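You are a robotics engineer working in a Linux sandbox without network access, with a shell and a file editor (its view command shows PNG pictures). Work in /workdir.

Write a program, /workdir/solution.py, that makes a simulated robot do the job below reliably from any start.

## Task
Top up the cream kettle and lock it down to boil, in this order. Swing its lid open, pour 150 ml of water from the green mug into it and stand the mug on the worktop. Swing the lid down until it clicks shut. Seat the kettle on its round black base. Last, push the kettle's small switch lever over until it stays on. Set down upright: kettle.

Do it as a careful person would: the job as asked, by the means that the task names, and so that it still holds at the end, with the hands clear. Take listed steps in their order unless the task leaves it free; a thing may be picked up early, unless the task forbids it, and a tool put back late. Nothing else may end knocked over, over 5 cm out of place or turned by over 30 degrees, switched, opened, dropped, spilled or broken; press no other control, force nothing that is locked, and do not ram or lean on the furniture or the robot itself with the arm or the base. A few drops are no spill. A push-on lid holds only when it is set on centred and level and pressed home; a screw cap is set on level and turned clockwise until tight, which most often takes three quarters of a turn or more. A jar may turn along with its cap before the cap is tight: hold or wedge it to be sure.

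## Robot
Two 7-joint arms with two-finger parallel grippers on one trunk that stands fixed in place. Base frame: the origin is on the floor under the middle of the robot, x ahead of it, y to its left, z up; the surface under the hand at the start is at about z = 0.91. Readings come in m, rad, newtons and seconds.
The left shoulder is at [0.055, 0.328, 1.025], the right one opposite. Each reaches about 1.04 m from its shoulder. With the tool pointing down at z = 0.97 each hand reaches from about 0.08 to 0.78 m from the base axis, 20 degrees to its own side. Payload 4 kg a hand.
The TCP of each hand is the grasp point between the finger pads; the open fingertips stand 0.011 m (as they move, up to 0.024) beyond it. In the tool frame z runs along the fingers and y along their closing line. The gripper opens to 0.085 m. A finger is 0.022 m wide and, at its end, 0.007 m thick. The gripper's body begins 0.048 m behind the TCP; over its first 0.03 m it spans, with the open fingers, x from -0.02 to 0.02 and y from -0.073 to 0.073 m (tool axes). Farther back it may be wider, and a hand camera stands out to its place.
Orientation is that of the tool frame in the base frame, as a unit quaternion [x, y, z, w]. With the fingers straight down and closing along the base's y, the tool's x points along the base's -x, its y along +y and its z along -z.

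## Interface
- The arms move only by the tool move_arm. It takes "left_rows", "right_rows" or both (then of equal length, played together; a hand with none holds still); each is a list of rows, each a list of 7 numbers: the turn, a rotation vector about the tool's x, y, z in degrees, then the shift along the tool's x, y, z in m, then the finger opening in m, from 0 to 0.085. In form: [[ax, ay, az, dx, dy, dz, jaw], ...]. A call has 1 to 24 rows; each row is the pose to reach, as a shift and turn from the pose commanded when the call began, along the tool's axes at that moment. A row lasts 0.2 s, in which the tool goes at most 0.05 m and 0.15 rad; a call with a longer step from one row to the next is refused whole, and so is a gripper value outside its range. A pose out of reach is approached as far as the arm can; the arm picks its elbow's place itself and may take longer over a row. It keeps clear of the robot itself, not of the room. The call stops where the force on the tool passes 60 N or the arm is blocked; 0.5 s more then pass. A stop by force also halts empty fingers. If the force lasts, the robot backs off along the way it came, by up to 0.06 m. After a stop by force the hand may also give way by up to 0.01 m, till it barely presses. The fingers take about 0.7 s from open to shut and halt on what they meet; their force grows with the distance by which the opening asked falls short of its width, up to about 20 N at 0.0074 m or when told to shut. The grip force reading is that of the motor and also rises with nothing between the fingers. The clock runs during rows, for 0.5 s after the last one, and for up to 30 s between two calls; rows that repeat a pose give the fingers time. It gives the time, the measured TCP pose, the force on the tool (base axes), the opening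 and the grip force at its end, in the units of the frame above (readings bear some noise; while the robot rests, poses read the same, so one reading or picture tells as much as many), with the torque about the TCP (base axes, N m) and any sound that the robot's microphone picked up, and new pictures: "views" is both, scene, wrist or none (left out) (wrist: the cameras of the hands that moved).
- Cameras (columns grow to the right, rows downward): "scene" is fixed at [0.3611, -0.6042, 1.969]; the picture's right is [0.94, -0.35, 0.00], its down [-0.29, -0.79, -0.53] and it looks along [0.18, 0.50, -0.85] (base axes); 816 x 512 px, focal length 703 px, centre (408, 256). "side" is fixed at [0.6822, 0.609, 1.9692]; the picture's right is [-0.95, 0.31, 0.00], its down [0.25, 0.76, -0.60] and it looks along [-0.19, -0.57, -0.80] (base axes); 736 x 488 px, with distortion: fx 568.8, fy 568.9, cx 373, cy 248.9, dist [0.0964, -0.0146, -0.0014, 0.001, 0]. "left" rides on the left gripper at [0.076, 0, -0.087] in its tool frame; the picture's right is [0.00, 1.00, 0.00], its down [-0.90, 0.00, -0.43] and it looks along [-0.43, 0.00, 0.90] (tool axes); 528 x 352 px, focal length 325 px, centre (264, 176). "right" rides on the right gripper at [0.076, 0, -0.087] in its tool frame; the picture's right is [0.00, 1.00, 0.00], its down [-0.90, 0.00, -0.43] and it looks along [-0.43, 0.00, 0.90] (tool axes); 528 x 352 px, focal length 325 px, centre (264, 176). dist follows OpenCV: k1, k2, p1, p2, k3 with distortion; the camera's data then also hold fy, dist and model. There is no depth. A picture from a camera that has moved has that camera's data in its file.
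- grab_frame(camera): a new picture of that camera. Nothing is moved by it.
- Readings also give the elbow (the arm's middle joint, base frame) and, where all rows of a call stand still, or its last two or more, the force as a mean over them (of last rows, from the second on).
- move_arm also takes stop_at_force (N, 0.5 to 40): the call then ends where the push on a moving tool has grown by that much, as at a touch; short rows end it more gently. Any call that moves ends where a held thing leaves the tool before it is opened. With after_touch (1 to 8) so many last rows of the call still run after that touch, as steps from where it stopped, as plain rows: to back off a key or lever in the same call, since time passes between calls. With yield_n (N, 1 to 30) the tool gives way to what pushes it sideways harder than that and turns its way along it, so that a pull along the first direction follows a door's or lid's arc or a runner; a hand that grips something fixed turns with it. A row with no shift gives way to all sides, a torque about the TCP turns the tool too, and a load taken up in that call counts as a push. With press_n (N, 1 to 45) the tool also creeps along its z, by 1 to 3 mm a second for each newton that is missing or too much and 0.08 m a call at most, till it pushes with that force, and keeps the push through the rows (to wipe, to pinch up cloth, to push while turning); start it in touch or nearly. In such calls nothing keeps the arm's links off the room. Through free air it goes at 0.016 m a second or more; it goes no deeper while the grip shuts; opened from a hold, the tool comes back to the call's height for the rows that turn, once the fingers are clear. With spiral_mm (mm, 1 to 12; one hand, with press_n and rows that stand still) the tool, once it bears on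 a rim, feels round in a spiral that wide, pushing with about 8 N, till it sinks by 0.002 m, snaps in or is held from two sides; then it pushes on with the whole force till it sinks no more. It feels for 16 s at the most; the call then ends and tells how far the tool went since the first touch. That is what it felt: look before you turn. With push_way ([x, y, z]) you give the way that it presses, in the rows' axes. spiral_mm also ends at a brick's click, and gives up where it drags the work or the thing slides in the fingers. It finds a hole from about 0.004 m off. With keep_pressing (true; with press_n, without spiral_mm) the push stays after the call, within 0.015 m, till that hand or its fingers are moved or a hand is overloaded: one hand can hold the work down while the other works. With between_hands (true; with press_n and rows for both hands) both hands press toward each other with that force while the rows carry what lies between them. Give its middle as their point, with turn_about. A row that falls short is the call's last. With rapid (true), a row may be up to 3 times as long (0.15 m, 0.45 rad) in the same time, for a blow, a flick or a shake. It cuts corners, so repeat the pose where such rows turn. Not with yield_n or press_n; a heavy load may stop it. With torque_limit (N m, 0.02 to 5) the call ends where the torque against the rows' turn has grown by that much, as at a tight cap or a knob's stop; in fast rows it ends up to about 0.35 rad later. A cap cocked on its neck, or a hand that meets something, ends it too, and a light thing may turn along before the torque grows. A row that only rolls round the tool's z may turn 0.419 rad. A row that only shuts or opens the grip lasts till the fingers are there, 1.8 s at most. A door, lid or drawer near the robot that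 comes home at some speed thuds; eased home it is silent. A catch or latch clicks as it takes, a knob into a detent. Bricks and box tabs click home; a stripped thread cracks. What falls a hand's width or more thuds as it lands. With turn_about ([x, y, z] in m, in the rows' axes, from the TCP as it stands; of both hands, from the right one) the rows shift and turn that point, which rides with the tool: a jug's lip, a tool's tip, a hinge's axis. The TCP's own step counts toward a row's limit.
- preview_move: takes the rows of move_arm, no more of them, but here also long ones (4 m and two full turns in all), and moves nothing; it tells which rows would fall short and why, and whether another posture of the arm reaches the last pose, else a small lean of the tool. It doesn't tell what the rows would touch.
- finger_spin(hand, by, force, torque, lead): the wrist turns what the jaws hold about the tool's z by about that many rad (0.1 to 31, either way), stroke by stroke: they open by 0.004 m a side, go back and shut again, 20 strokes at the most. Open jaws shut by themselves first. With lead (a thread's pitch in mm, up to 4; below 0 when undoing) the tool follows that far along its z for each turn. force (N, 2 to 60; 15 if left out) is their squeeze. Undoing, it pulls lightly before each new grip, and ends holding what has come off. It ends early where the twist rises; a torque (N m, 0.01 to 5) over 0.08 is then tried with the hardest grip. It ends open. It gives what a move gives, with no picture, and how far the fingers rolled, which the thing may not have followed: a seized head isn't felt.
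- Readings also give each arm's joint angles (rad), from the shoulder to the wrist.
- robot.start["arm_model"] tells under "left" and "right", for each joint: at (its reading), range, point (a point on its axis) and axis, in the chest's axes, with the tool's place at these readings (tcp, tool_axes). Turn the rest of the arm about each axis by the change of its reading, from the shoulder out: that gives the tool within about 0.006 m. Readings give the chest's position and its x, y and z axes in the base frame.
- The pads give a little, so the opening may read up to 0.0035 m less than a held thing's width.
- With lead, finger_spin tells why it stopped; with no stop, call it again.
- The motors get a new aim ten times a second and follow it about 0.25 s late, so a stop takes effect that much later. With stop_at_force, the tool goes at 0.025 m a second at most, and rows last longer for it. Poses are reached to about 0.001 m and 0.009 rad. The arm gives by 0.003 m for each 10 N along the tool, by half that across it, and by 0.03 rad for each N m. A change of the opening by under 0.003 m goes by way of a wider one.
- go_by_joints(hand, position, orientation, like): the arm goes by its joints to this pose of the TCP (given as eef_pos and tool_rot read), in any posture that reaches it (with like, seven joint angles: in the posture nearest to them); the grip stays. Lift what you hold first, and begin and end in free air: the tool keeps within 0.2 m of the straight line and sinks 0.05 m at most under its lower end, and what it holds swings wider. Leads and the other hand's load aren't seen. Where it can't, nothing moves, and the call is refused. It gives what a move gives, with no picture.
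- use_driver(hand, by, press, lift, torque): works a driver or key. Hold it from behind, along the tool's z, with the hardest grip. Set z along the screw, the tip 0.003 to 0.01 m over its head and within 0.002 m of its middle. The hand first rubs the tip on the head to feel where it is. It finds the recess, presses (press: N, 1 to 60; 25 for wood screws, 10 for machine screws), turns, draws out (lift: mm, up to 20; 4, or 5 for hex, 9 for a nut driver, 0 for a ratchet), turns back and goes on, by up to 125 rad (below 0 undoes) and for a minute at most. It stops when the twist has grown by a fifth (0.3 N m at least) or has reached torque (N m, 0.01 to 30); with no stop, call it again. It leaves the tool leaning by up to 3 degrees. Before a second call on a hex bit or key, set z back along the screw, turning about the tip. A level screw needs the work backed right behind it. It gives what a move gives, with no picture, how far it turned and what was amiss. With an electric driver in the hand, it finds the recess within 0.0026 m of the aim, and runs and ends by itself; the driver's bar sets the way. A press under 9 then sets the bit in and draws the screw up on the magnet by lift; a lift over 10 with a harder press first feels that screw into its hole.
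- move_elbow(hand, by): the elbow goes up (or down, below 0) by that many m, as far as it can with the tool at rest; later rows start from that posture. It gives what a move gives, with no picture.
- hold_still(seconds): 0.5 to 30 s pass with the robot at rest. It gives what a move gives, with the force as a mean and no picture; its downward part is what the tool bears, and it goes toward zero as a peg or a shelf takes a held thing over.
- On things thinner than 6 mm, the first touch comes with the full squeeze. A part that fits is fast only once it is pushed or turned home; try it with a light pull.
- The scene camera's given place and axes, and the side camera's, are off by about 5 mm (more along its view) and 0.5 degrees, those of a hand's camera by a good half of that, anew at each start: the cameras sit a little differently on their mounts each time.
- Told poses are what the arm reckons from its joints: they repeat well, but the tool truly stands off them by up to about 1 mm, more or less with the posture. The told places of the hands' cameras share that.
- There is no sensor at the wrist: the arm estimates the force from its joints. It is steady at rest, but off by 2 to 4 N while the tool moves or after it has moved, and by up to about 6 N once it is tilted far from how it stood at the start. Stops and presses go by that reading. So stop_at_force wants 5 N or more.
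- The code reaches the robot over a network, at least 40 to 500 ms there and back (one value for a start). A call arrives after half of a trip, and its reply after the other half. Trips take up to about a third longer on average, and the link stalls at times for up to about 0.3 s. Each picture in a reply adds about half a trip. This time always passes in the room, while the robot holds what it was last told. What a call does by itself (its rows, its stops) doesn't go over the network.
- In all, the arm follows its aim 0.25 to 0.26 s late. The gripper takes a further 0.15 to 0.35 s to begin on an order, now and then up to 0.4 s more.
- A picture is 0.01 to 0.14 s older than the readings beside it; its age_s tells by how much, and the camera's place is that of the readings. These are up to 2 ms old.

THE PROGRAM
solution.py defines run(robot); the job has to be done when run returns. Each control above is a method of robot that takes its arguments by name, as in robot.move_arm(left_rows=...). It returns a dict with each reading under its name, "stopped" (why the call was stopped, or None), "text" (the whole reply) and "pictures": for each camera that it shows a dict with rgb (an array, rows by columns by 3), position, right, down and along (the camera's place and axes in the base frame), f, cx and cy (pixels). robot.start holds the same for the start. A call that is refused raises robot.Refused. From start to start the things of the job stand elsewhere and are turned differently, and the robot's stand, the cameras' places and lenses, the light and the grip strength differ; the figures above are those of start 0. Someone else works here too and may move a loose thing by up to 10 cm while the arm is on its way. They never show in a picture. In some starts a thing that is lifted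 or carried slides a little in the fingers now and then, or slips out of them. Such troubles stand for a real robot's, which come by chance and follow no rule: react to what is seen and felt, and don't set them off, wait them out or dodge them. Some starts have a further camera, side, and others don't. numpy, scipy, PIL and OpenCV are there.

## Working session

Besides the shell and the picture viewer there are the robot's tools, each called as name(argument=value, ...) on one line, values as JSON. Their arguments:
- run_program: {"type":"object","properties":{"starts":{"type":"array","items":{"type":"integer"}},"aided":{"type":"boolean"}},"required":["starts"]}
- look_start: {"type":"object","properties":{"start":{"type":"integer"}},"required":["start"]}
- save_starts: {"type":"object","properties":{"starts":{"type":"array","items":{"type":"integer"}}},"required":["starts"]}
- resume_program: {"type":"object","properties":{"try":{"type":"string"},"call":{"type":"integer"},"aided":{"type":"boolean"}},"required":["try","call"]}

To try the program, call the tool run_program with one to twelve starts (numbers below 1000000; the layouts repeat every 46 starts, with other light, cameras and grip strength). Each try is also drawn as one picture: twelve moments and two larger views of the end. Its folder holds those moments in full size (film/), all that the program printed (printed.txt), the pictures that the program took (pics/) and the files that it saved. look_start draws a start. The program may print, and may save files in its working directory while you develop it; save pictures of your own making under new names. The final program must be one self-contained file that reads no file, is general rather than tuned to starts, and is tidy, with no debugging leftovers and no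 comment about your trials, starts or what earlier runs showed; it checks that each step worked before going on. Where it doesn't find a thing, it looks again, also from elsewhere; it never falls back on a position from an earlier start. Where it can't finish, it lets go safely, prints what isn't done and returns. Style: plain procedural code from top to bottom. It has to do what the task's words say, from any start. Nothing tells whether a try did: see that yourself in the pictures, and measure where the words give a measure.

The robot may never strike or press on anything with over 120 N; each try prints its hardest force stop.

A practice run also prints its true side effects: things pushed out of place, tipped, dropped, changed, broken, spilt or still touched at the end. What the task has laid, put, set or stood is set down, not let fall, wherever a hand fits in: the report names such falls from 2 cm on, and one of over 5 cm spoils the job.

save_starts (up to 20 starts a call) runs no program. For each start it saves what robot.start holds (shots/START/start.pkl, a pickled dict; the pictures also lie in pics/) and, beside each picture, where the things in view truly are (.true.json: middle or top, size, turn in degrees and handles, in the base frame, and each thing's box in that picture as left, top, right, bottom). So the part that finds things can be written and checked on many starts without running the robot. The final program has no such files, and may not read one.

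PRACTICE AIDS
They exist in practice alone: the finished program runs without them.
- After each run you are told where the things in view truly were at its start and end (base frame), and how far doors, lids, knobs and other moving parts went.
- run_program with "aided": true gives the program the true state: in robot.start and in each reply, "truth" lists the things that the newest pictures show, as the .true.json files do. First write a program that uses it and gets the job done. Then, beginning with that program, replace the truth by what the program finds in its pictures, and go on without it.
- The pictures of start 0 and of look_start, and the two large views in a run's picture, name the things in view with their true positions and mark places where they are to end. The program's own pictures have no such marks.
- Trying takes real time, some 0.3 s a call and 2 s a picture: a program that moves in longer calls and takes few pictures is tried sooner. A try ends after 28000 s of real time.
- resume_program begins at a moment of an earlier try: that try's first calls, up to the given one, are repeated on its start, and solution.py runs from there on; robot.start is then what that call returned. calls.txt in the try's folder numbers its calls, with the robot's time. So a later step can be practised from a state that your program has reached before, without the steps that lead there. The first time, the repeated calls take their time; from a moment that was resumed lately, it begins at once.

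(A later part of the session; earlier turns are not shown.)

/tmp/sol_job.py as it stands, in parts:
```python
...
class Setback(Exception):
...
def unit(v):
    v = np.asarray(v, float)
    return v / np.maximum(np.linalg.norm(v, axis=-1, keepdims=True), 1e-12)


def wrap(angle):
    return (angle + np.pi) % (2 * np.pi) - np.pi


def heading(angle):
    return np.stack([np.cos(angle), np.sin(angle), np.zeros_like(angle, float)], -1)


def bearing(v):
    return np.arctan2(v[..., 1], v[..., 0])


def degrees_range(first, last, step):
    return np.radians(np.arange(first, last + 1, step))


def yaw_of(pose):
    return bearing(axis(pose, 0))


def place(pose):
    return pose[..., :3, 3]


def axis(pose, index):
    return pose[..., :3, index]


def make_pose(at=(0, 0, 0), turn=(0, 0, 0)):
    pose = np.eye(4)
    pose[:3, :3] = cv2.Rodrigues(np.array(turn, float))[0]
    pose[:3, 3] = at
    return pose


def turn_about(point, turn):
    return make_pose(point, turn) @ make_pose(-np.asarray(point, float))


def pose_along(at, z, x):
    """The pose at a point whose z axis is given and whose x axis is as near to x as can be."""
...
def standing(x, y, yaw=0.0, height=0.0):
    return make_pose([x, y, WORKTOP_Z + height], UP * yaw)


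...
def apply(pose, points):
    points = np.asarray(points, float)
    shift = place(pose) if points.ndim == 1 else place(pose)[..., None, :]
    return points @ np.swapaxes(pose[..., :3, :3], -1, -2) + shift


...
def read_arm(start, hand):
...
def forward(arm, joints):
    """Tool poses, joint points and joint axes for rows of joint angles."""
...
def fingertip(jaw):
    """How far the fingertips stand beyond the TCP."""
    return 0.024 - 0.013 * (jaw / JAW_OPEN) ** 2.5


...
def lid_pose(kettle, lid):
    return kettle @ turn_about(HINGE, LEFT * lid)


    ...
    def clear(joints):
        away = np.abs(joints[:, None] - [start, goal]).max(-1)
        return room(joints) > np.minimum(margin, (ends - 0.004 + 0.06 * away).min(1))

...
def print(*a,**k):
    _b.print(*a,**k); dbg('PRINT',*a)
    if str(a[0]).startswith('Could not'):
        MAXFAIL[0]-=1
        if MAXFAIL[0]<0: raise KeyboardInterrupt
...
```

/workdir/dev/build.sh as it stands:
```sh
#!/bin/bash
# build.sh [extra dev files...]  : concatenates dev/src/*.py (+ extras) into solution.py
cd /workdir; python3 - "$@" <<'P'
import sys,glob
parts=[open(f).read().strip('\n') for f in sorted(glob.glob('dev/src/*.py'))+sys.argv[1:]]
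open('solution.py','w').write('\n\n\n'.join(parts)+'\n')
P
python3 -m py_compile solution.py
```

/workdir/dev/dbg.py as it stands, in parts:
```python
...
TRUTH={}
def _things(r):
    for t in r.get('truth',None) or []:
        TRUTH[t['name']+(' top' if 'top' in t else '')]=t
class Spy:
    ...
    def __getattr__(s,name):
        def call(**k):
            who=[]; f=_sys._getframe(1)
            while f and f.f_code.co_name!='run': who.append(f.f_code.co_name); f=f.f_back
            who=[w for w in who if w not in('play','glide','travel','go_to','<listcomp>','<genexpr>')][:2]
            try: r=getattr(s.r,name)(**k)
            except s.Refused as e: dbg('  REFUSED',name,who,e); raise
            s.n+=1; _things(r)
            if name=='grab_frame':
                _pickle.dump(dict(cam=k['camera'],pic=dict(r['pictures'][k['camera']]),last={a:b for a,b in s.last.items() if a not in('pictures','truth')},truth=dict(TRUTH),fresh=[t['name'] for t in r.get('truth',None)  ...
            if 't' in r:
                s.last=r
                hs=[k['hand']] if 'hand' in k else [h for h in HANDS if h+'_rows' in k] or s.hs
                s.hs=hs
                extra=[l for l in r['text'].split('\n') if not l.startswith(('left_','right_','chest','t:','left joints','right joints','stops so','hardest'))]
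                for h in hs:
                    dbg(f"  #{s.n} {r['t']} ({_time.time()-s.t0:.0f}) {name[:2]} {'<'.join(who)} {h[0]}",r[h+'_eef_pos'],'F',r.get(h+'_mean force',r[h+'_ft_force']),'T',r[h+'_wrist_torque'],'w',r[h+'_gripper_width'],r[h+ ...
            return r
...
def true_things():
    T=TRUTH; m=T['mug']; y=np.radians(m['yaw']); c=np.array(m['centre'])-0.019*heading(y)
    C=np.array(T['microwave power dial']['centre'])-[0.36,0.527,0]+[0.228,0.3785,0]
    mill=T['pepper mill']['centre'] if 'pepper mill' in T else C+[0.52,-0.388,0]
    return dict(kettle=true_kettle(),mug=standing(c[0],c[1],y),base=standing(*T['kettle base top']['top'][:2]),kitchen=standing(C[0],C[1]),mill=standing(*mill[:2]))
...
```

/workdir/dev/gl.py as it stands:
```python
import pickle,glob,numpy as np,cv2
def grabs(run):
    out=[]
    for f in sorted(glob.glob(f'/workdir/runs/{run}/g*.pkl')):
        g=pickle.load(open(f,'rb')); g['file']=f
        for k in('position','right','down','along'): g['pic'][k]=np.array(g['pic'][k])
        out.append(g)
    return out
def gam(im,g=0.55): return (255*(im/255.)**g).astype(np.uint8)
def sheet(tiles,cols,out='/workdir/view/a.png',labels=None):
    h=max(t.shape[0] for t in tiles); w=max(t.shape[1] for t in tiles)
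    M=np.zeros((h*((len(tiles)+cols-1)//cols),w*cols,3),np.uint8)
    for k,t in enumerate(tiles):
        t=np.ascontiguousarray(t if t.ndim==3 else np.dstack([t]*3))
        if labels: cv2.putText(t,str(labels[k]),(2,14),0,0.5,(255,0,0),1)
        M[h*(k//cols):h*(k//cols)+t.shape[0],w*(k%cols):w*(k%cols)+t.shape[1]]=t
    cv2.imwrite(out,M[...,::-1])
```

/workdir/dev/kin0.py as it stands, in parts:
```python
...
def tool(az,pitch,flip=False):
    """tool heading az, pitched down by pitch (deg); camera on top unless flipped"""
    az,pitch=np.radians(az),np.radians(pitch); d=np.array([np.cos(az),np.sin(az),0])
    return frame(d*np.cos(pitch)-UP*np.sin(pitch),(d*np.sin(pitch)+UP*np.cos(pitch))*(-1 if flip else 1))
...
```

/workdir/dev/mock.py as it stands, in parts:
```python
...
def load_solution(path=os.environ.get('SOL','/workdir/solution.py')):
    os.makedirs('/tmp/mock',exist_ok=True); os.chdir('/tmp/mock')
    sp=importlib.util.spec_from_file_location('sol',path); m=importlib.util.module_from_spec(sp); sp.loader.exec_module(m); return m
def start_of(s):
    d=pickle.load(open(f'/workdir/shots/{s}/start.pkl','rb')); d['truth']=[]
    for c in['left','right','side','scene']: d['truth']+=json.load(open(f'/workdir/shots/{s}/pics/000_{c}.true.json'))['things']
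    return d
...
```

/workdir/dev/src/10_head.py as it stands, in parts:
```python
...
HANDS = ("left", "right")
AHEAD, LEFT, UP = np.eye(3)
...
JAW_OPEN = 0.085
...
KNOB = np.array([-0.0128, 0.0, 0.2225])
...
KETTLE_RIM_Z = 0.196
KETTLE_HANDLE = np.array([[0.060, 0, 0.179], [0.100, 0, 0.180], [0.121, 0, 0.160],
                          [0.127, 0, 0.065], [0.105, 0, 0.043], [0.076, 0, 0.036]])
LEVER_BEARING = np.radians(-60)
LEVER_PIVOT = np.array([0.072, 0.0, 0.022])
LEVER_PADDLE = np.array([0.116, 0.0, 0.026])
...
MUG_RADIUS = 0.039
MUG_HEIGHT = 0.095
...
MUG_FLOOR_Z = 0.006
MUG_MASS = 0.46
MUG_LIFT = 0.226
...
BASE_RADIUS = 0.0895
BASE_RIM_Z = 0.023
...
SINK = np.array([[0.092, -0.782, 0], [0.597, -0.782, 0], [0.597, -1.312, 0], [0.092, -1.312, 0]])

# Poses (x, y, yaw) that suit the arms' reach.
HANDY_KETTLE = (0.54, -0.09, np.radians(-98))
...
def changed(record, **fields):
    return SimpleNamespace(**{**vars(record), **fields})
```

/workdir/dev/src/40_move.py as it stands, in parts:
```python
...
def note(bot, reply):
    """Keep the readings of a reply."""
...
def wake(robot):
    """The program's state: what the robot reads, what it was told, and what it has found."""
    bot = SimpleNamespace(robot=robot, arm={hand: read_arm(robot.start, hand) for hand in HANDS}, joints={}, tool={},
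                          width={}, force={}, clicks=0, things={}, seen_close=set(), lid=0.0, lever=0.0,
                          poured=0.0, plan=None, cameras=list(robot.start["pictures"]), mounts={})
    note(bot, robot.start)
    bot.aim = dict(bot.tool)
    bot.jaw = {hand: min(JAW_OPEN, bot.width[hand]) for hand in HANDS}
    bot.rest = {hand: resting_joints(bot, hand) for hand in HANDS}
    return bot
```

View /workdir/view/a.png

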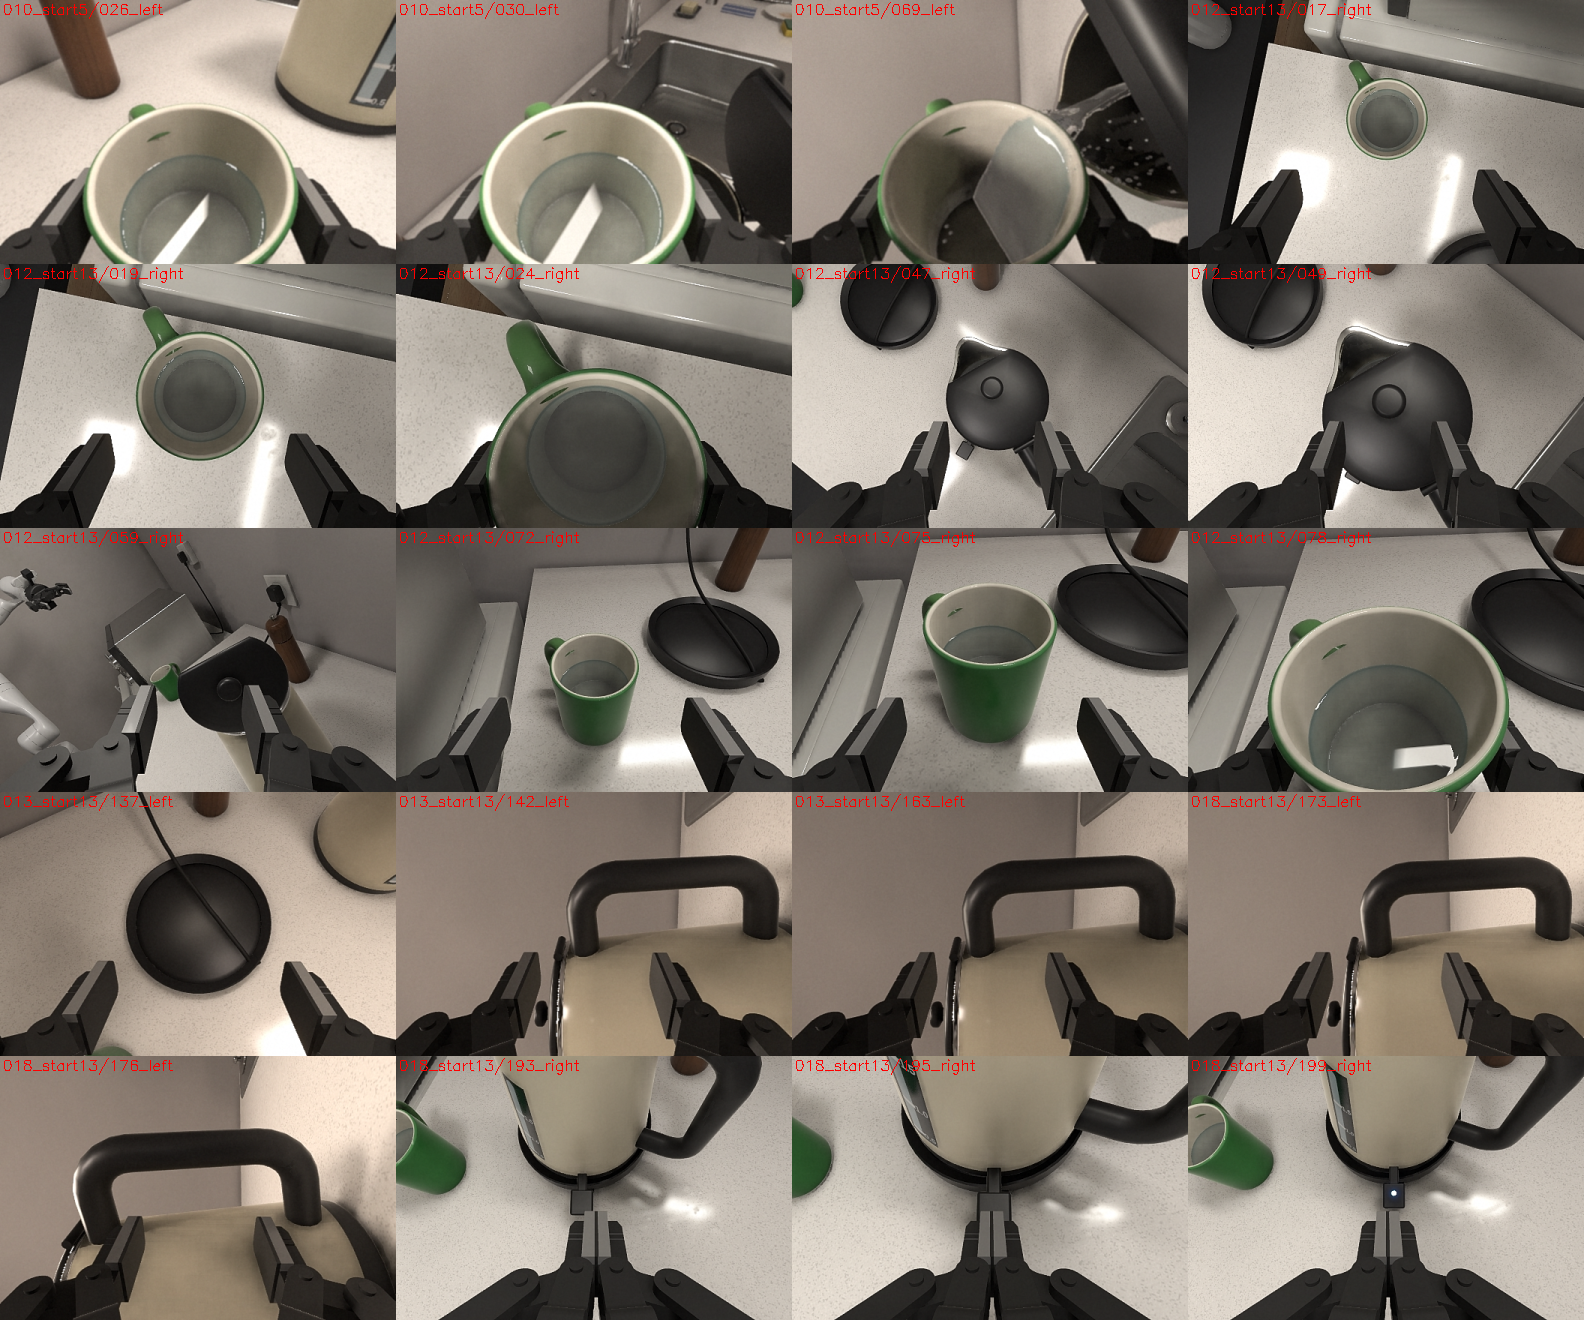

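```bash
cd /workdir/dev; cat > src/50_see.py <<'E'
# ---------------------------------------------------------------- what things look like
# A thing is drawn as convex parts, each a tint and a cloud of corners.

def lathe(*profile):
    """Corners of a round part, from its radii and heights."""
    return np.vstack([radius * heading(degrees_range(0, 350, 10)) + height * UP for radius, height in profile])


def box(low, high):
    return np.array(list(itertools.product(*zip(low, high))))


def tubes(tint, line, radius):
    ball = lathe(*radius * heading(degrees_range(-90, 90, 30))[:, :2])[::3]
    return [(tint, np.vstack([a + ball, b + ball])) for a, b in zip(line[:-1], line[1:])]


def moved(pose, parts):
    return [(tint, apply(pose, corners)) for tint, corners in parts]


def lever_pose(kettle, lever):
    return kettle @ make_pose(turn=UP * LEVER_BEARING) @ turn_about(LEVER_PIVOT, LEFT * lever)


@functools.cache
def drawings(lid, lever):
    rim = lathe((0.062, KETTLE_RIM_Z))
    cover = np.maximum(lathe((0.061, 0.197), (0.061, 0.2), (0.04, 0.206), (0.01, 0.209)), [-0.04, -1, 0])
    knob = KNOB + lathe((0.012, -0.004), (0.012, 0.002))
    paddle = LEVER_PADDLE + box((-0.011, -0.011, -0.006), (0.011, 0.011, 0))
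    pad = box((-0.011, JAW_OPEN / 2, -0.0265), (0.011, JAW_OPEN / 2, 0.011))
    return {"kitchen": [("bright", box((0, -1.5, 0), (0.62, 0, 0))), ("dark", SINK)],
            "kettle": [("dark", lathe((0.078, 0), (0.078, 0.01))), ("cream", lathe((0.078, 0.01), (0.062, 0.194))),
                       ("dark", rim), ("dark", np.vstack([rim[14:23], [-0.081, 0, KETTLE_RIM_Z]])),
                       *moved(lid_pose(np.eye(4), lid), [("dark", cover), ("dark", knob)]),
                       *tubes("dark", KETTLE_HANDLE, HANDLE_WIDTH / 2),
                       ("dark", apply(lever_pose(np.eye(4), lever), paddle))],
            "mug": [("green", lathe((MUG_RADIUS, 0.002), (MUG_RADIUS, 0.093))), ("light", lathe((0.038, MUG_HEIGHT))),
                    *tubes("green", MUG_HANDLE, 0.006)],
            "base": [("dark", lathe((BASE_RADIUS, 0), (BASE_RADIUS, BASE_RIM_Z)))],
            "mill": [("brown", lathe((0.028, 0), (0.017, 0.12))), ("brown", lathe((0.02, 0.125), (0.02, 0.165)))],
            "pads": [("dark", pad), ("dark", pad * [1, -1, 1])]}


def blinds(bot, things):
    """The parts of the robot and of the kitchen that may hide things."""
    parts = [("blind", apply(things["kitchen"], box((0.09, 0.08, 0), (0.5, 0.55, 0.21))))] if "kitchen" in things else []
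    for hand in HANDS:
        _, (points,), _ = forward(bot.arm[hand], bot.joints[hand])
        half, tip = bot.width[hand] / 2, fingertip(max(bot.width[hand], 0))
        pad = box((-0.013, half - 0.002, tip - 0.04), (0.013, half + 0.012, tip + 0.002))
        links = np.vstack([box((-0.017, half - 0.002, tip - 0.045), (0.017, half + 0.028, tip - 0.035)),
                           box((-0.021, 0, -0.09), (0.021, 0.068, -0.08))])
        fingers = [("blind", corners * [1, side, 1]) for corners in (pad, links) for side in (-1, 1)]
        camera = ("blind", box((0.03, -0.025, -0.17), (0.1, 0.025, -0.088)))
        parts += moved(bot.tool[hand], [*fingers, camera, ("blind", lathe((0.04, -0.08), (0.055, -0.3)))])
        parts += tubes("blind", points[[1, 3, 5]], 0.06)
    return parts


# ---------------------------------------------------------------- edges in pictures

def take_view(bot, camera):
    """A new picture without colour cast or distortion, and the camera's pose (x right, y down, z along)."""
    shot = bot.robot.grab_frame(camera=camera)["pictures"][camera]
    lens = np.array([[shot["f"], 0, shot["cx"] - 0.5], [0, shot.get("fy", shot["f"]), shot["cy"] - 0.5], [0, 0, 1]])
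    rgb = cv2.undistort(np.float32(shot["rgb"]), lens, np.array(shot.get("dist", [0.0] * 5)))
    rgb = cv2.GaussianBlur(rgb, (0, 0), 0.7)
    grey = rgb.mean(2, keepdims=True)
    cast = bot.casts.setdefault(camera, np.median((rgb / (grey + 1))[grey[..., 0] >= np.median(grey)], axis=0))
    pose = pose_along(shot["position"], shot["along"], np.array(shot["right"]))
    return SimpleNamespace(rgb=rgb / cast, lens=lens, pose=pose @ make_pose(bot.mounts.get(camera, 0 * UP)),
                           doubt=HAND_CAMERA_DOUBT if camera in HANDS else FIXED_CAMERA_DOUBT)


def depth_of(view, points):
    return (points - place(view.pose)) @ axis(view.pose, 2)


def project(view, points):
    rays = (points - place(view.pose)) @ view.pose[:3, :3] @ view.lens.T
    return np.float32(rays[..., :2] / np.maximum(rays[..., 2:], 1e-4))


def colours_at(view, points):
    """The colours at rows of points; outside the picture they are not numbers."""
    return cv2.remap(view.rgb, project(view, points), None, cv2.INTER_LINEAR, borderValue=[np.nan] * 3)


def numbers_at(view, canvas, points):
    return cv2.remap(canvas, project(view, points), None, cv2.INTER_NEAREST, borderValue=1)


def outline(view, things, hiding=()):
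    """The edges that the things' parts would show: points, directions across them, tints, and the things' numbers."""
    eye, canvas = place(view.pose), np.zeros(view.rgb.shape[:2], np.uint8)
    parts = [(owner, *part) for owner, parts in enumerate([*things, hiding]) for part in parts]
    parts.sort(key=lambda part: -np.linalg.norm(part[2].mean(0) - eye) - (part[1] == "bright"))
    rows = [np.zeros((0, 8))]
    for number, (owner, tint, corners) in enumerate(parts, 2):
        corners = corners[depth_of(view, corners) > 0.03]
        if len(corners) > 2:
            loop = corners[cv2.convexHull(project(view, corners), returnPoints=False)[:, 0]]
            cv2.fillConvexPoly(canvas, np.int32(8 * project(view, loop)), number, shift=3)
            sides = np.roll(loop, -1, 0) - loop
            ends = np.cumsum(np.linalg.norm(sides, axis=1))
            stations = np.arange(0.002, ends[-1] * (tint != "blind"), 0.02 if ends[-1] > 1 else 0.004)
            side = np.searchsorted(ends, stations)
            points = loop[side] + sides[side] + unit(sides[side]) * (stations - ends[side])[:, None]
            rows.append(np.column_stack([points, unit(np.cross(sides[side], points - eye)),
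                                         np.tile([number, owner], (len(side), 1))]))
    points, across, (numbers, owners) = np.vstack(rows)[:, :3], np.vstack(rows)[:, 3:6], np.vstack(rows)[:, 6:].T
    grain = depth_of(view, points) / view.lens[0, 0]
    tints = np.array([TINTS[tint] for tint in ("light", "blind", *(part[1] for part in parts))])
    inner, outer = (numbers_at(view, canvas, np.array([[eye, *(points + side * grain[:, None] * across)]]))[0, 1:]
                    for side in (-1.5, 2))
    steps = tints[inner] - tints[outer]
    shown = (inner == numbers) & (np.abs(steps).sum(1) > 0)
    return SimpleNamespace(points=points[shown], across=across[shown], tints=steps[shown], grain=grain[shown],
                           owners=owners[shown].astype(int), canvas=canvas)


def find_edges(view, edges, reach):
    """How far off each point of an outline the picture's edge lies, and how plainly it shows (0 to 1)."""
    if not len(edges.points):
        return np.zeros((2, 0))
    offsets, gap = np.linspace(-reach, reach, 33), np.maximum(1.5 * edges.grain, reach / 16)[:, None]
    inner, outer = (colours_at(view, edges.points[:, None] + (offsets + side * gap)[..., None] * edges.across[:, None])
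                    for side in (-1, 1))
    light = np.nan_to_num(np.maximum(inner, outer).mean(2)).max(1, keepdims=True) + 10
    contrast = np.nan_to_num(((inner - outer) * edges.tints[:, None]).sum(2)) / light
    best = (contrast * (1 - 0.3 * (offsets / reach) ** 2)).argmax(1)
    return offsets[best], np.clip(4 * contrast[np.arange(len(best)), best] - 0.5, 0, 1) * (best % 32 > 0)


def adjusted(pose, change):
    """The pose shifted by the first three numbers and turned on the spot by the last three."""
    return make_pose(change[:3]) @ turn_about(place(pose), change[3:]) @ pose


def fit(views, poses, parts, doubts, hiding=(), reaches=(0.018, 0.009, 0.005, 0.003)):
    """Move things and cameras, within their doubts, till the outlines lie on the pictures' edges.

    Gives the things' poses, the views, and for each thing how many points of its outline fit and do not fit.
    """
    count, doubts = len(poses), np.concatenate([*doubts, *(view.doubt for view in views)])
    changes = np.zeros((count + len(views), 6))
    for reach in reaches:
        things = [moved(adjusted(*pair), drawing) for *pair, drawing in zip(poses, changes, parts)]
        found = []
        for number, view in enumerate(views, count):
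            view = changed(view, pose=adjusted(view.pose, changes[number]))
            edges = outline(view, things, hiding)
            rates = np.zeros((len(edges.points), *changes.shape))
            for column, sign, centre in ((edges.owners, 1, place(np.array(poses))[edges.owners]), (number, -1, place(view.pose))):
                rates[np.arange(len(rates)), column] = sign * np.hstack([edges.across, np.cross(edges.points - centre, edges.across)])
            found.append([rates.reshape(-1, changes.size), *find_edges(view, edges, reach), edges.grain, edges.owners])
        rates, offsets, plain, grain, owners = map(np.concatenate, zip(*found))
        wanted, misses, noise = offsets + rates @ changes.ravel(), 0 * offsets, np.hypot(0.0005, 0.4 * grain)
        for leeway in reach * np.array([1, 0.5, 0.3, 0.2, 0.1]):
            weighted = (rates * doubts).T * plain / (3 * noise) ** 2 / (1 + (misses / (leeway + noise)) ** 2) ** 2
            changes = doubts * np.linalg.solve(weighted @ (rates * doubts) + np.eye(len(doubts)), weighted @ wanted)
            misses, changes = wanted - rates @ changes, changes.reshape(-1, 6)
    fitting = plain * (np.abs(misses) < 0.001 + 2 * noise)
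    return ([adjusted(*pair) for pair in zip(poses, changes)],
            [changed(view, pose=adjusted(view.pose, change)) for view, change in zip(views, changes[count:])],
            np.column_stack([np.bincount(owners, share, count) for share in (fitting, 1 - fitting)]))


def search(views, name, parts, hiding):
    """The pose on the worktop's level at which a thing's outline shows best."""
    middle = standing(0.3, 0.3) if name == "kitchen" else standing(0.6, -0.05)
    spots = place(middle) + np.mgrid[-0.45:0.45:0.008, -0.5:0.5:0.008, 0:1].reshape(3, -1).T
    scores = np.zeros(len(spots))
    for view in views:
        edges, hidden = outline(view, [moved(middle, parts[:ROUND_PARTS[name]])]), outline(view, [], hiding).canvas
        some = slice(0, None, len(edges.points) // 60 + 1)
        if len(edges.points):
            turns = (bearing(spots - place(view.pose)) - bearing(place(middle) - place(view.pose))) * (name != "kitchen")
            turns = np.swapaxes(Rotation.from_rotvec(UP * turns[:, None]).as_matrix(), 1, 2)
            sides = [spots[:, None] + (edges.points - place(middle) + side * edges.across)[some] @ turns
                     for side in (-0.007, 0.007)]
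            inner, outer = (colours_at(view, points) for points in sides)
            contrast = ((inner - outer) * edges.tints[some]).sum(2) / (np.maximum(inner, outer).sum(2) / 3 + 10)
            shown = numbers_at(view, hidden, sides[0]) == 0
            scores += (np.nan_to_num(np.clip(contrast, -0.3, 0.7) - 0.1) * shown).mean(1)
    poses = [standing(*spots[scores.argmax(), :2], yaw)
             for yaw in degrees_range(0, 350 * (len(parts) > ROUND_PARTS[name]), 10)]
    return max(poses, key=lambda pose: sum(
        (find_edges(view, outline(view, [moved(pose, parts)], hiding), 0.009)[1] - 0.5).sum() for view in views))
E
python3 - <<'E'
s=open('/workdir/dev/src/10_head.py').read()
s=s.replace('''MUG_MASS = 0.46''','''MUG_HANDLE = np.array([[0.040, 0, 0.077], [0.058, 0, 0.077], [0.070, 0, 0.064], [0.070, 0, 0.046],
                       [0.058, 0, 0.031], [0.040, 0, 0.026]])
MUG_MASS = 0.46''')
s=s.replace('''# Poses (x, y, yaw) that suit''','''# Weights of red, green and blue that tell a part from the light worktop.
TINTS = {"light": (0, 0, 0), "bright": (0.8, 0.8, 0.8), "dark": (-0.5, -0.5, -0.5), "cream": (3, 1, -4),
         "green": (-1.6, 1.6, -0.8), "brown": (1.5, -1.5, -1), "blind": (np.nan,) * 3}
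ROUND_PARTS = {"kitchen": 2, "kettle": 3, "mug": 2, "base": 1, "mill": 2}

# How far off a pose may be: three shifts and three turns.
FIXED_CAMERA_DOUBT = [0.006] * 3 + [0.008] * 3
HAND_CAMERA_DOUBT = [0.002] * 3 + [0.004] * 3
STANDING_DOUBT = [0.02, 0.02, 0, 0, 0, 0.2]
LOOSE_DOUBT = [0.02] * 3 + [0.2] * 3

# Poses (x, y, yaw) that suit''')
open('/workdir/dev/src/10_head.py','w').write(s)
s=open('/workdir/dev/src/40_move.py').read()
s=s.replace('mounts={})','mounts={}, casts={})')
open('/workdir/dev/src/40_move.py','w').write(s)
E
cat > vis.py <<'E'
# offline harness for the vision
import sys,time,os; sys.path.insert(0,'/workdir/dev')
from mock import *
import gl,cv2
S=load_solution()
class Fake:
    def __init__(s,start,pics): s.start=start; s.pics=pics
    def grab_frame(s,camera): return dict(pictures={camera:s.pics[camera]})
def bare(start,pics,last):
    bot=S.SimpleNamespace(robot=Fake(start,pics),arm={h:S.read_arm(start,h) for h in S.HANDS},joints={},tool={},width={},force={},clicks=0,things={},lid=0.0,lever=0.0,cameras=list(pics),mounts={},casts={},cord=None,plan=None)
    S.note(bot,last); bot.jaw=dict(bot.width); return bot
def from_start(s,cams=('scene','side','left','right')):
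    st=start_of(s); S.TRUTH.clear(); S._things(st)
    return bare(st,{c:st['pictures'][c] for c in cams},st),S.true_things()
def from_grabs(G,s):
    S.TRUTH.clear(); S.TRUTH.update(G[-1]['truth'])
    return bare(start_of(0),{g['cam']:g['pic'] for g in G},G[-1]['last']),S.true_things()
R19=[2,32,33,3,6,12,18,10,24,7,8,27]
def overlay(view,things,hiding=(),scale=2,crop=None,reach=0.003,g=0.7):
    e=S.outline(view,things,hiding); off,pl=S.find_edges(view,e,reach); px=S.project(view,e.points)
    im=gl.gam(np.clip(view.rgb,0,255),g); o=np.zeros(2)
    if crop is not None and len(px):
        q=px if crop is True else px[e.owners==crop]
        if len(q):
            o=np.maximum(q.min(0)-8,0).astype(int); hi=(q.max(0)+8).astype(int); im=im[o[1]:hi[1],o[0]:hi[0]]
    if scale>20: scale=scale/max(im.shape[:2])
    im=cv2.resize(im,None,fx=scale,fy=scale,interpolation=cv2.INTER_CUBIC)
    for p,a in zip((px-o+0.5)*scale-0.5,pl): cv2.circle(im,(int(round(p[0])),int(round(p[1]))),1,(0,255,255) if a>0.5 else (255,0,0),-1)
    return im
def err(a,b): return np.r_[(S.place(a)-S.place(b))[:2]*1000,np.degrees(S.wrap(S.yaw_of(a)-S.yaw_of(b)))].round(1)
E
cat > t_v1.py <<'E'
from vis import *
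tiles=[]
for s in R19:
    bot,T=from_grabs(gl.grabs(f'019_start{s}')[:3],s)
    t=time.time(); V=[S.take_view(bot,c) for c in bot.cameras]; D=S.drawings(0,0); th={}; t1=time.time()
    for n in S.ROUND_PARTS:
        hid=S.blinds(bot,th)+[('blind',c) for m in th if m!='kitchen' for _,c in S.moved(th[m],D[m])]
        th[n]=S.search(V,n,D[n],hid)
    t2=time.time()
    print(s,'coarse',*[f'{n} {err(th[n],T[n])}' for n in th])
    (k,),_,sk=S.fit(V,[th['kitchen']],[D['kitchen']],[S.STANDING_DOUBT],S.blinds(bot,th))
    N=[n for n in th if n!='kitchen']
    P,V2,sc=S.fit(V,[th[n] for n in N],[D[n] for n in N],[S.STANDING_DOUBT]*4,S.blinds(bot,th))
    print('   fine',err(k,T['kitchen']),sk.round(),*[f'{n} {err(p,T[n])} {a[0]/a.sum():.2f}' for n,p,a in zip(N,P,sc)],f'{t1-t:.1f} {t2-t1:.1f} {time.time()-t2:.1f}')
E
./build.sh dev/dbg.py && python3 t_v1.py
```

```text
2 coarse kitchen [-22.    9.5   0. ] kettle [-11.    0.9   2.4] mug [-0.8  2.7  4. ] base [-6.  5.  0.] mill [ 6.  -0.5  0. ]
   fine [-2.2  8.5  0. ] [[485. 150.]] kettle [ 2.9  2.  -0.2] 0.86 mug [ 2.2  7.3 -1.8] 0.94 base [2.2 6.2 0.1] 1.00 mill [3.8 3.8 2.4] 0.98 0.1 4.2 0.2
32 coarse kitchen [-6.  -0.5  0. ] kettle [-1.1 -7.  -2.1] mug [-3.2  0.3  4. ] base [ 2. -4.  0.] mill [-2.  -2.5  0. ]
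   fine [ 1.1  3.6 -0.1] [[548. 109.]] kettle [-0.6 -2.1  0.2] 0.77 mug [0.5 1.7 0.6] 0.95 base [1.3 0.3 0.4] 1.00 mill [ 1.7 -1.3 -4. ] 0.98 0.1 4.1 0.2
33 coarse kitchen [ 2.  13.5  0. ] kettle [ 3.1 10.2  1.9] mug [-4.7  9.1 -2. ] base [-1.  3.  0.] mill [-2.   3.5  0. ]
   fine [ 2.5 -0.8  0.1] [[420. 100.]] kettle [3.8 0.7 0.3] 0.80 mug [2.  4.1 0.7] 0.94 base [ 4.   2.2 -0.1] 1.00 mill [ 4.3  1.6 -0.4] 0.97 0.1 4.0 0.3
3 coarse kitchen [0.  7.5 0. ] kettle [ 2.1 -2.2 -4.2] mug [-4.1 -4.7 -4. ] base [ 6. -4.  0.] mill [  4.  -10.5   0. ]
   fine [ 3.3 -0.3 -0.2] [[559.  72.]] kettle [ 1.8 -5.9 -0.4] 0.79 mug [ 0.  -5.  -0.3] 0.92 base [ 4.5 -4.   0.1] 1.00 mill [ 3.4 -6.9  3.1] 0.99 0.1 4.2 0.3
6 coarse kitchen [-4.   5.5  0. ] kettle [-6.2  0.1 -1.1] mug [-3.3  3.4 -9. ] base [-5. -7.  0.] mill [-8.  -4.5  0. ]
   fine [ 1.6  2.5 -0. ] [[436.  85.]] kettle [ 0.2 -2.8 -0.4] 0.77 mug [ 1.1 -2.   2. ] 0.92 base [ 1.8 -0.6  1.5] 0.94 mill [ 2.6 -2.5  4.9] 0.94 0.1 4.0 0.3
12 coarse kitchen [ 0.  -8.5  0. ] kettle [ 5.9 -8.2 -0.9] mug [ 3.2 -7.6  3. ] base [ 7. -7.  0.] mill [ 4.  -2.5  0. ]
   fine [-1.7  6.   0. ] [[425.  76.]] kettle [2.  1.4 0.3] 0.74 mug [3.7 0.8 1.2] 0.88 base [ 2.6  4.4 -0.7] 0.96 mill [4.  2.9 1.8] 0.97 0.1 4.5 0.5
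18 coarse kitchen [-4.  -0.5  0. ] kettle [-1.1 -1.3 -1. ] mug [-1.4 -3.3  1. ] base [-2.  6.  0.] mill [ 0.  -2.5  0. ]
   fine [-1.3  2.8 -0.1] [[494. 163.]] kettle [ 3.4 -0.3 -0.3] 0.80 mug [3.2 2.7 0.8] 0.94 base [ 4.4  1.7 -2.2] 0.96 mill [ 4.5 -0.7  3. ] 0.88 0.1 4.4 0.3
10 coarse kitchen [ 2.  -2.5  0. ] kettle [ 4.1  1.  -3.7] mug [ 2.9 -1.4  5. ] base [ 7. -2.  0.] mill [6.  3.5 0. ]
   fine [ 1.3  2.9 -0.2] [[560. 110.]] kettle [2.1 0.7 0.1] 0.79 mug [ 3.1  2.4 -0. ] 0.95 base [ 3.2  1.6 -0. ] 0.97 mill [ 3.1 -0.7 -2.1] 0.99 0.1 4.2 0.3
24 coarse kitchen [4.  1.5 0. ] kettle [ -0.9 -10.    3.4] mug [-2.6 -5.6 -6. ] base [ 0. -6.  0.] mill [ 0.  -0.5  0. ]
   fine [-4.2  1.8  0. ] [[498. 113.]] kettle [0.8 4.7 0.3] 0.74 mug [1.3 5.  0.3] 0.92 base [ 0.5  7.2 -0.9] 0.96 mill [1.2 6.2 1.3] 0.98 0.1 4.3 0.2
7 coarse kitchen [-4.   9.5  0. ] kettle [ 0.3  4.1 -0.4] mug [ 0.2  3.6 -3. ] base [0. 6. 0.] mill [ 0.  -0.5  0. ]
   fine [-1.   6.8 -0.1] [[494. 150.]] kettle [ 0.6  0.6 -0.3] 0.74 mug [1.6 1.6 0.3] 0.96 base [1.5 4.  2.3] 0.99 mill [2.7 1.8 3.6] 0.97 0.1 3.9 0.2
8 coarse kitchen [-10.   -0.5   0. ] kettle [-5.1  4.3 -1. ] mug [-3.9 -1.6 -7. ] base [-5.  1.  0.] mill [-6.  -2.5  0. ]
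   fine [-4.7  3.7 -0.3] [[520. 117.]] kettle [-1.8  2.9 -0.8] 0.78 mug [-3.1  2.9 -0. ] 0.96 base [1.1 4.3 0.5] 0.91 mill [0.5 3.3 1.8] 0.97 0.1 4.0 0.2
27 coarse kitchen [-4.  15.5  0. ] kettle [-2.  -1.   1.8] mug [-2.4  0.2  0. ] base [-3. -1.  0.] mill [ 0.  -2.5  0. ]
   fine [-3.3  2.2  0.2] [[430.  77.]] kettle [ 0.4 -1.6  0.6] 0.78 mug [ 0.4  2.5 -1.3] 0.96 base [ 0.5  2.3 -1.4] 0.99 mill [1.7 1.  2. ] 0.96 0.1 4.0 0.3
```

```bash
cd /workdir/dev; cat > t_v2.py <<'E'
from vis import *
name=sys.argv[1]; tiles=[]
for s in R19:
    bot,T=from_grabs(gl.grabs(f'019_start{s}')[:4],s)
    V=[S.take_view(bot,c) for c in bot.cameras]; D=S.drawings(0,0)
    N=[n for n in T if n!='kitchen']; hid=S.blinds(bot,T)
    P,V2,sc=S.fit(V,[T[n] for n in N],[D[n] for n in N],[S.STANDING_DOUBT]*4,hid)
    for v in V2:
        th=[S.moved(p,D[n]) for n,p in zip(N,P)]; e=S.outline(v,th,hid); m=e.owners==N.index(name)
        if m.any(): tiles.append((m.sum()**.5/e.grain[m].mean(),overlay(v,th,hid,480,N.index(name))))
tiles.sort(key=lambda t:-t[0]); gl.sheet([t[1] for t in tiles[:12]],4)
E
python3 t_v2.py kettle
```

```text
(no output)
```

View /workdir/view/a.png

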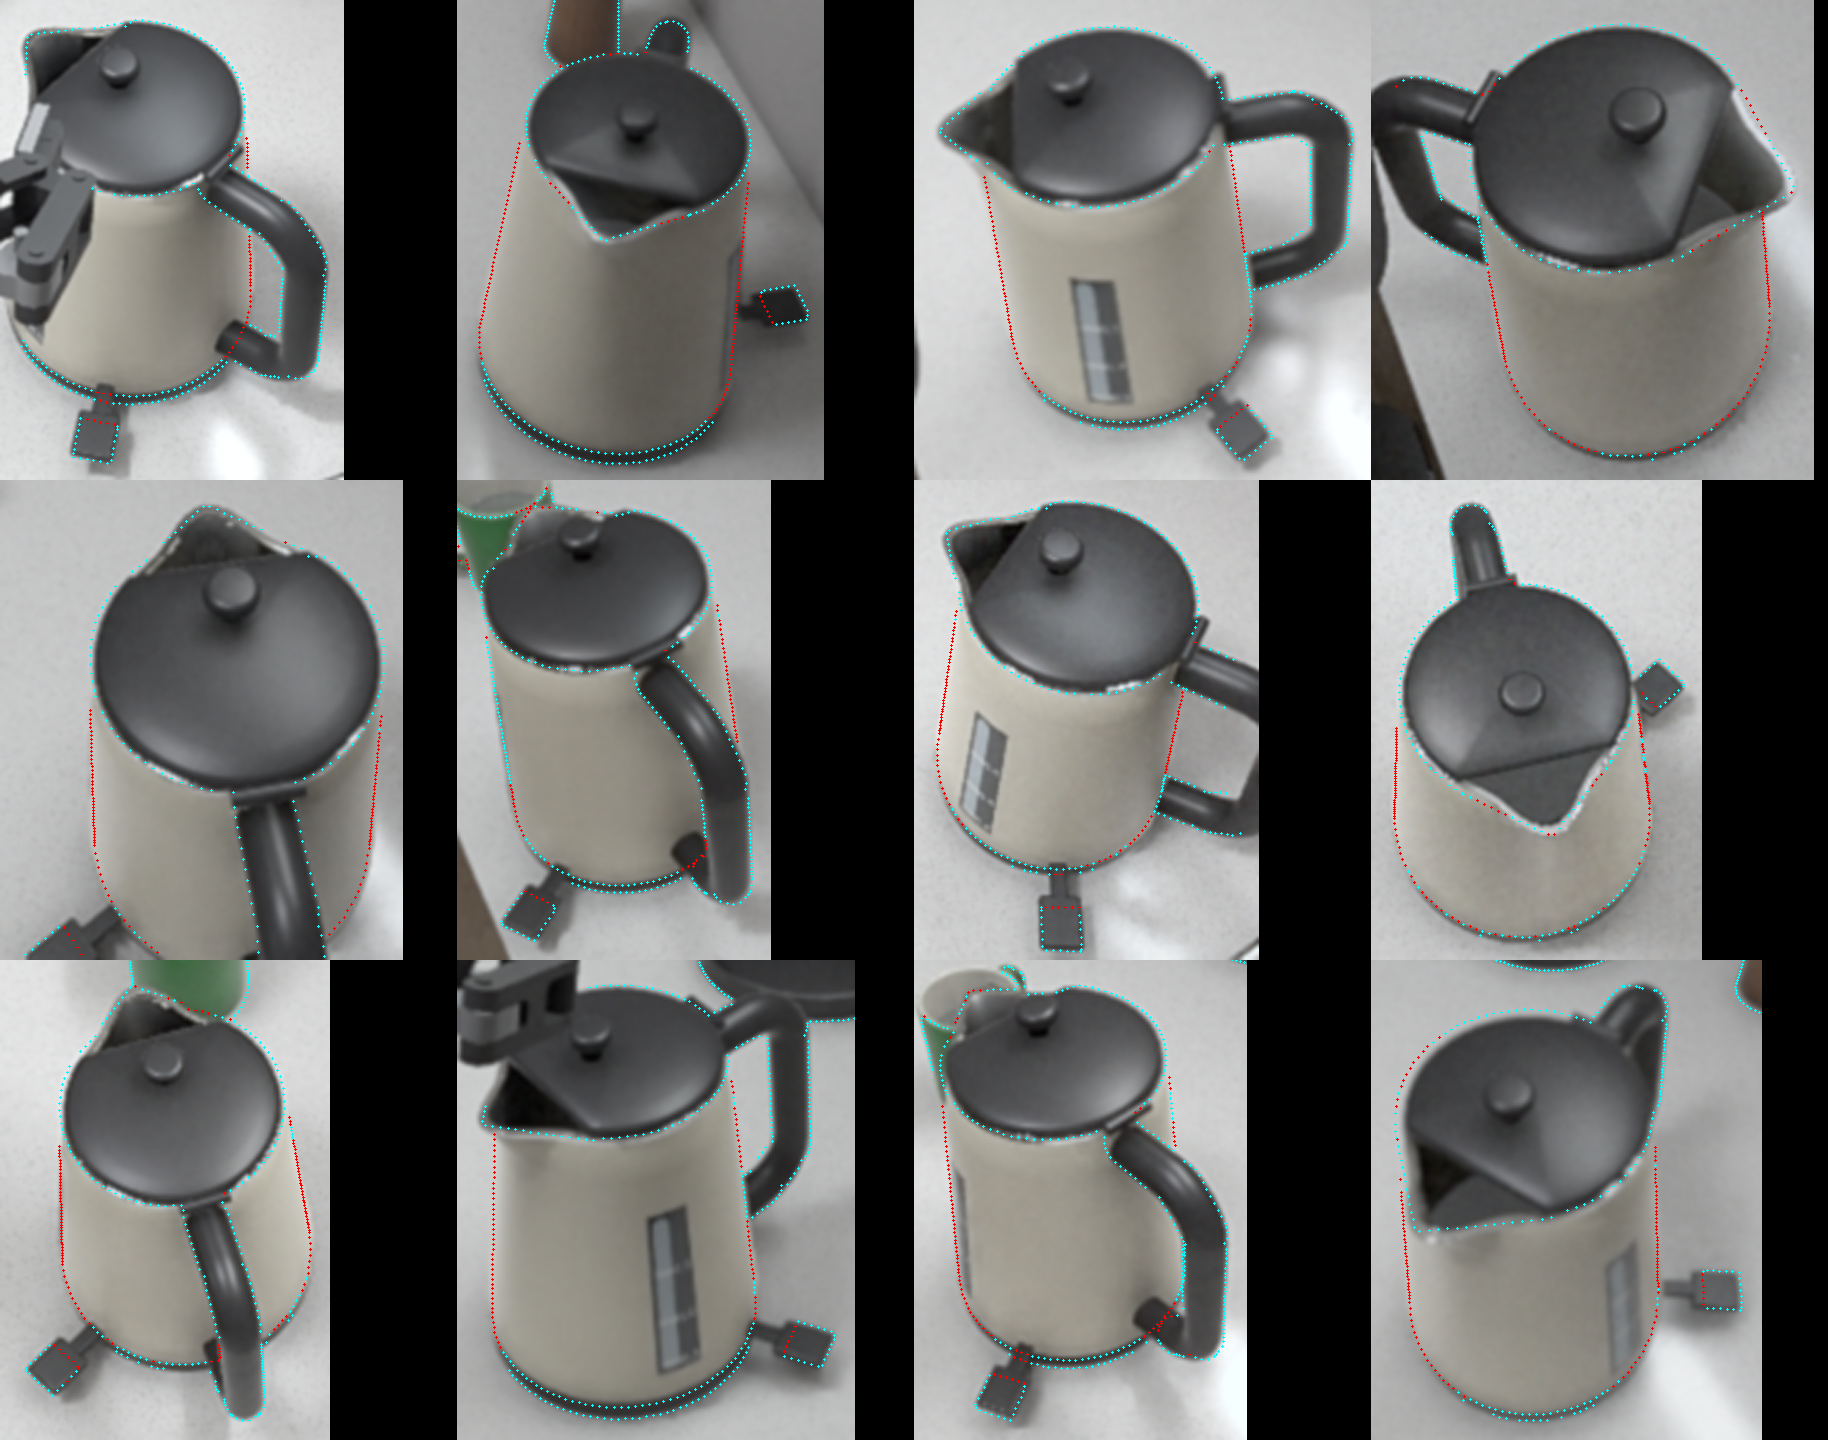

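```bash
cd /workdir/dev; python3 t_v2.py mug; python3 -c "
import cv2; a=cv2.imread('/workdir/view/a.png'); cv2.imwrite('/workdir/view/b.png',cv2.resize(a,None,fx=.75,fy=.75,interpolation=cv2.INTER_AREA))"
cat > t_v3.py <<'E'
from vis import *
tiles=[]
for s in R19:
    G=gl.grabs(f'019_start{s}'); bot,T=from_grabs(G[:4],s); D=S.drawings(0,0); out=[]
    for h in S.HANDS:
        v=S.changed(S.take_view(bot,h),doubt=[0.004]*3+[0]*3)
        _,(v2,),sc=S.fit([v],[bot.tool[h]],[D['pads']],[[0]*6],reaches=(0.005,0.003,0.002,0.001))
        m=S.place(np.linalg.inv(v.pose)@v2.pose); out+=[h,(m*1000).round(1),sc.round()]
        tiles.append(overlay(v2,[S.moved(bot.tool[h],D['pads'])],scale=1.5,reach=0.001)[300:])
    print(s,*out)
gl.sheet(tiles[:12],2)
E
python3 t_v3.py
```

```text
2 left [ 1.6 -0.5  6. ] [[41.  9.]] right [3.3 0.4 2.4] [[41. 13.]]
32 left [1.  2.2 1.9] [[44. 13.]] right [2.1 0.4 1.5] [[41. 14.]]
33 left [-0.3  3.3 -1.1] [[38. 22.]] right [ 1.7  5.8 -0.3] [[48. 12.]]
3 left [-2.9  1.2  0.5] [[34. 23.]] right [-1.9  2.4  4.8] [[37. 17.]]
6 left [-1.1  2.9  1.2] [[50.  8.]] right [-0.6  1.7  2.2] [[45.  9.]]
12 left [-1.9  1.5  6.6] [[33. 19.]] right [-3.3  1.2  1.3] [[34. 20.]]
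18 left [-1.2  0.1 -0.4] [[42. 12.]] right [ 0.7  0.5 -2.9] [[49.  7.]]
10 left [0.9 1.2 2.1] [[42. 14.]] right [0.3 0.6 2.7] [[39. 15.]]
24 left [1.1 1.4 7.4] [[42.  9.]] right [ 1.2 -1.7 -4.5] [[52.  5.]]
7 left [ 0.4 -0.9  3.8] [[44.  7.]] right [0.  2.4 2.7] [[47.  7.]]
8 left [-0.2  2.3  6.6] [[45.  9.]] right [ 2.2  1.5 -3.5] [[53.  4.]]
27 left [-2.9  3.   5.4] [[43. 11.]] right [-1.9  2.   2.9] [[39. 15.]]
```

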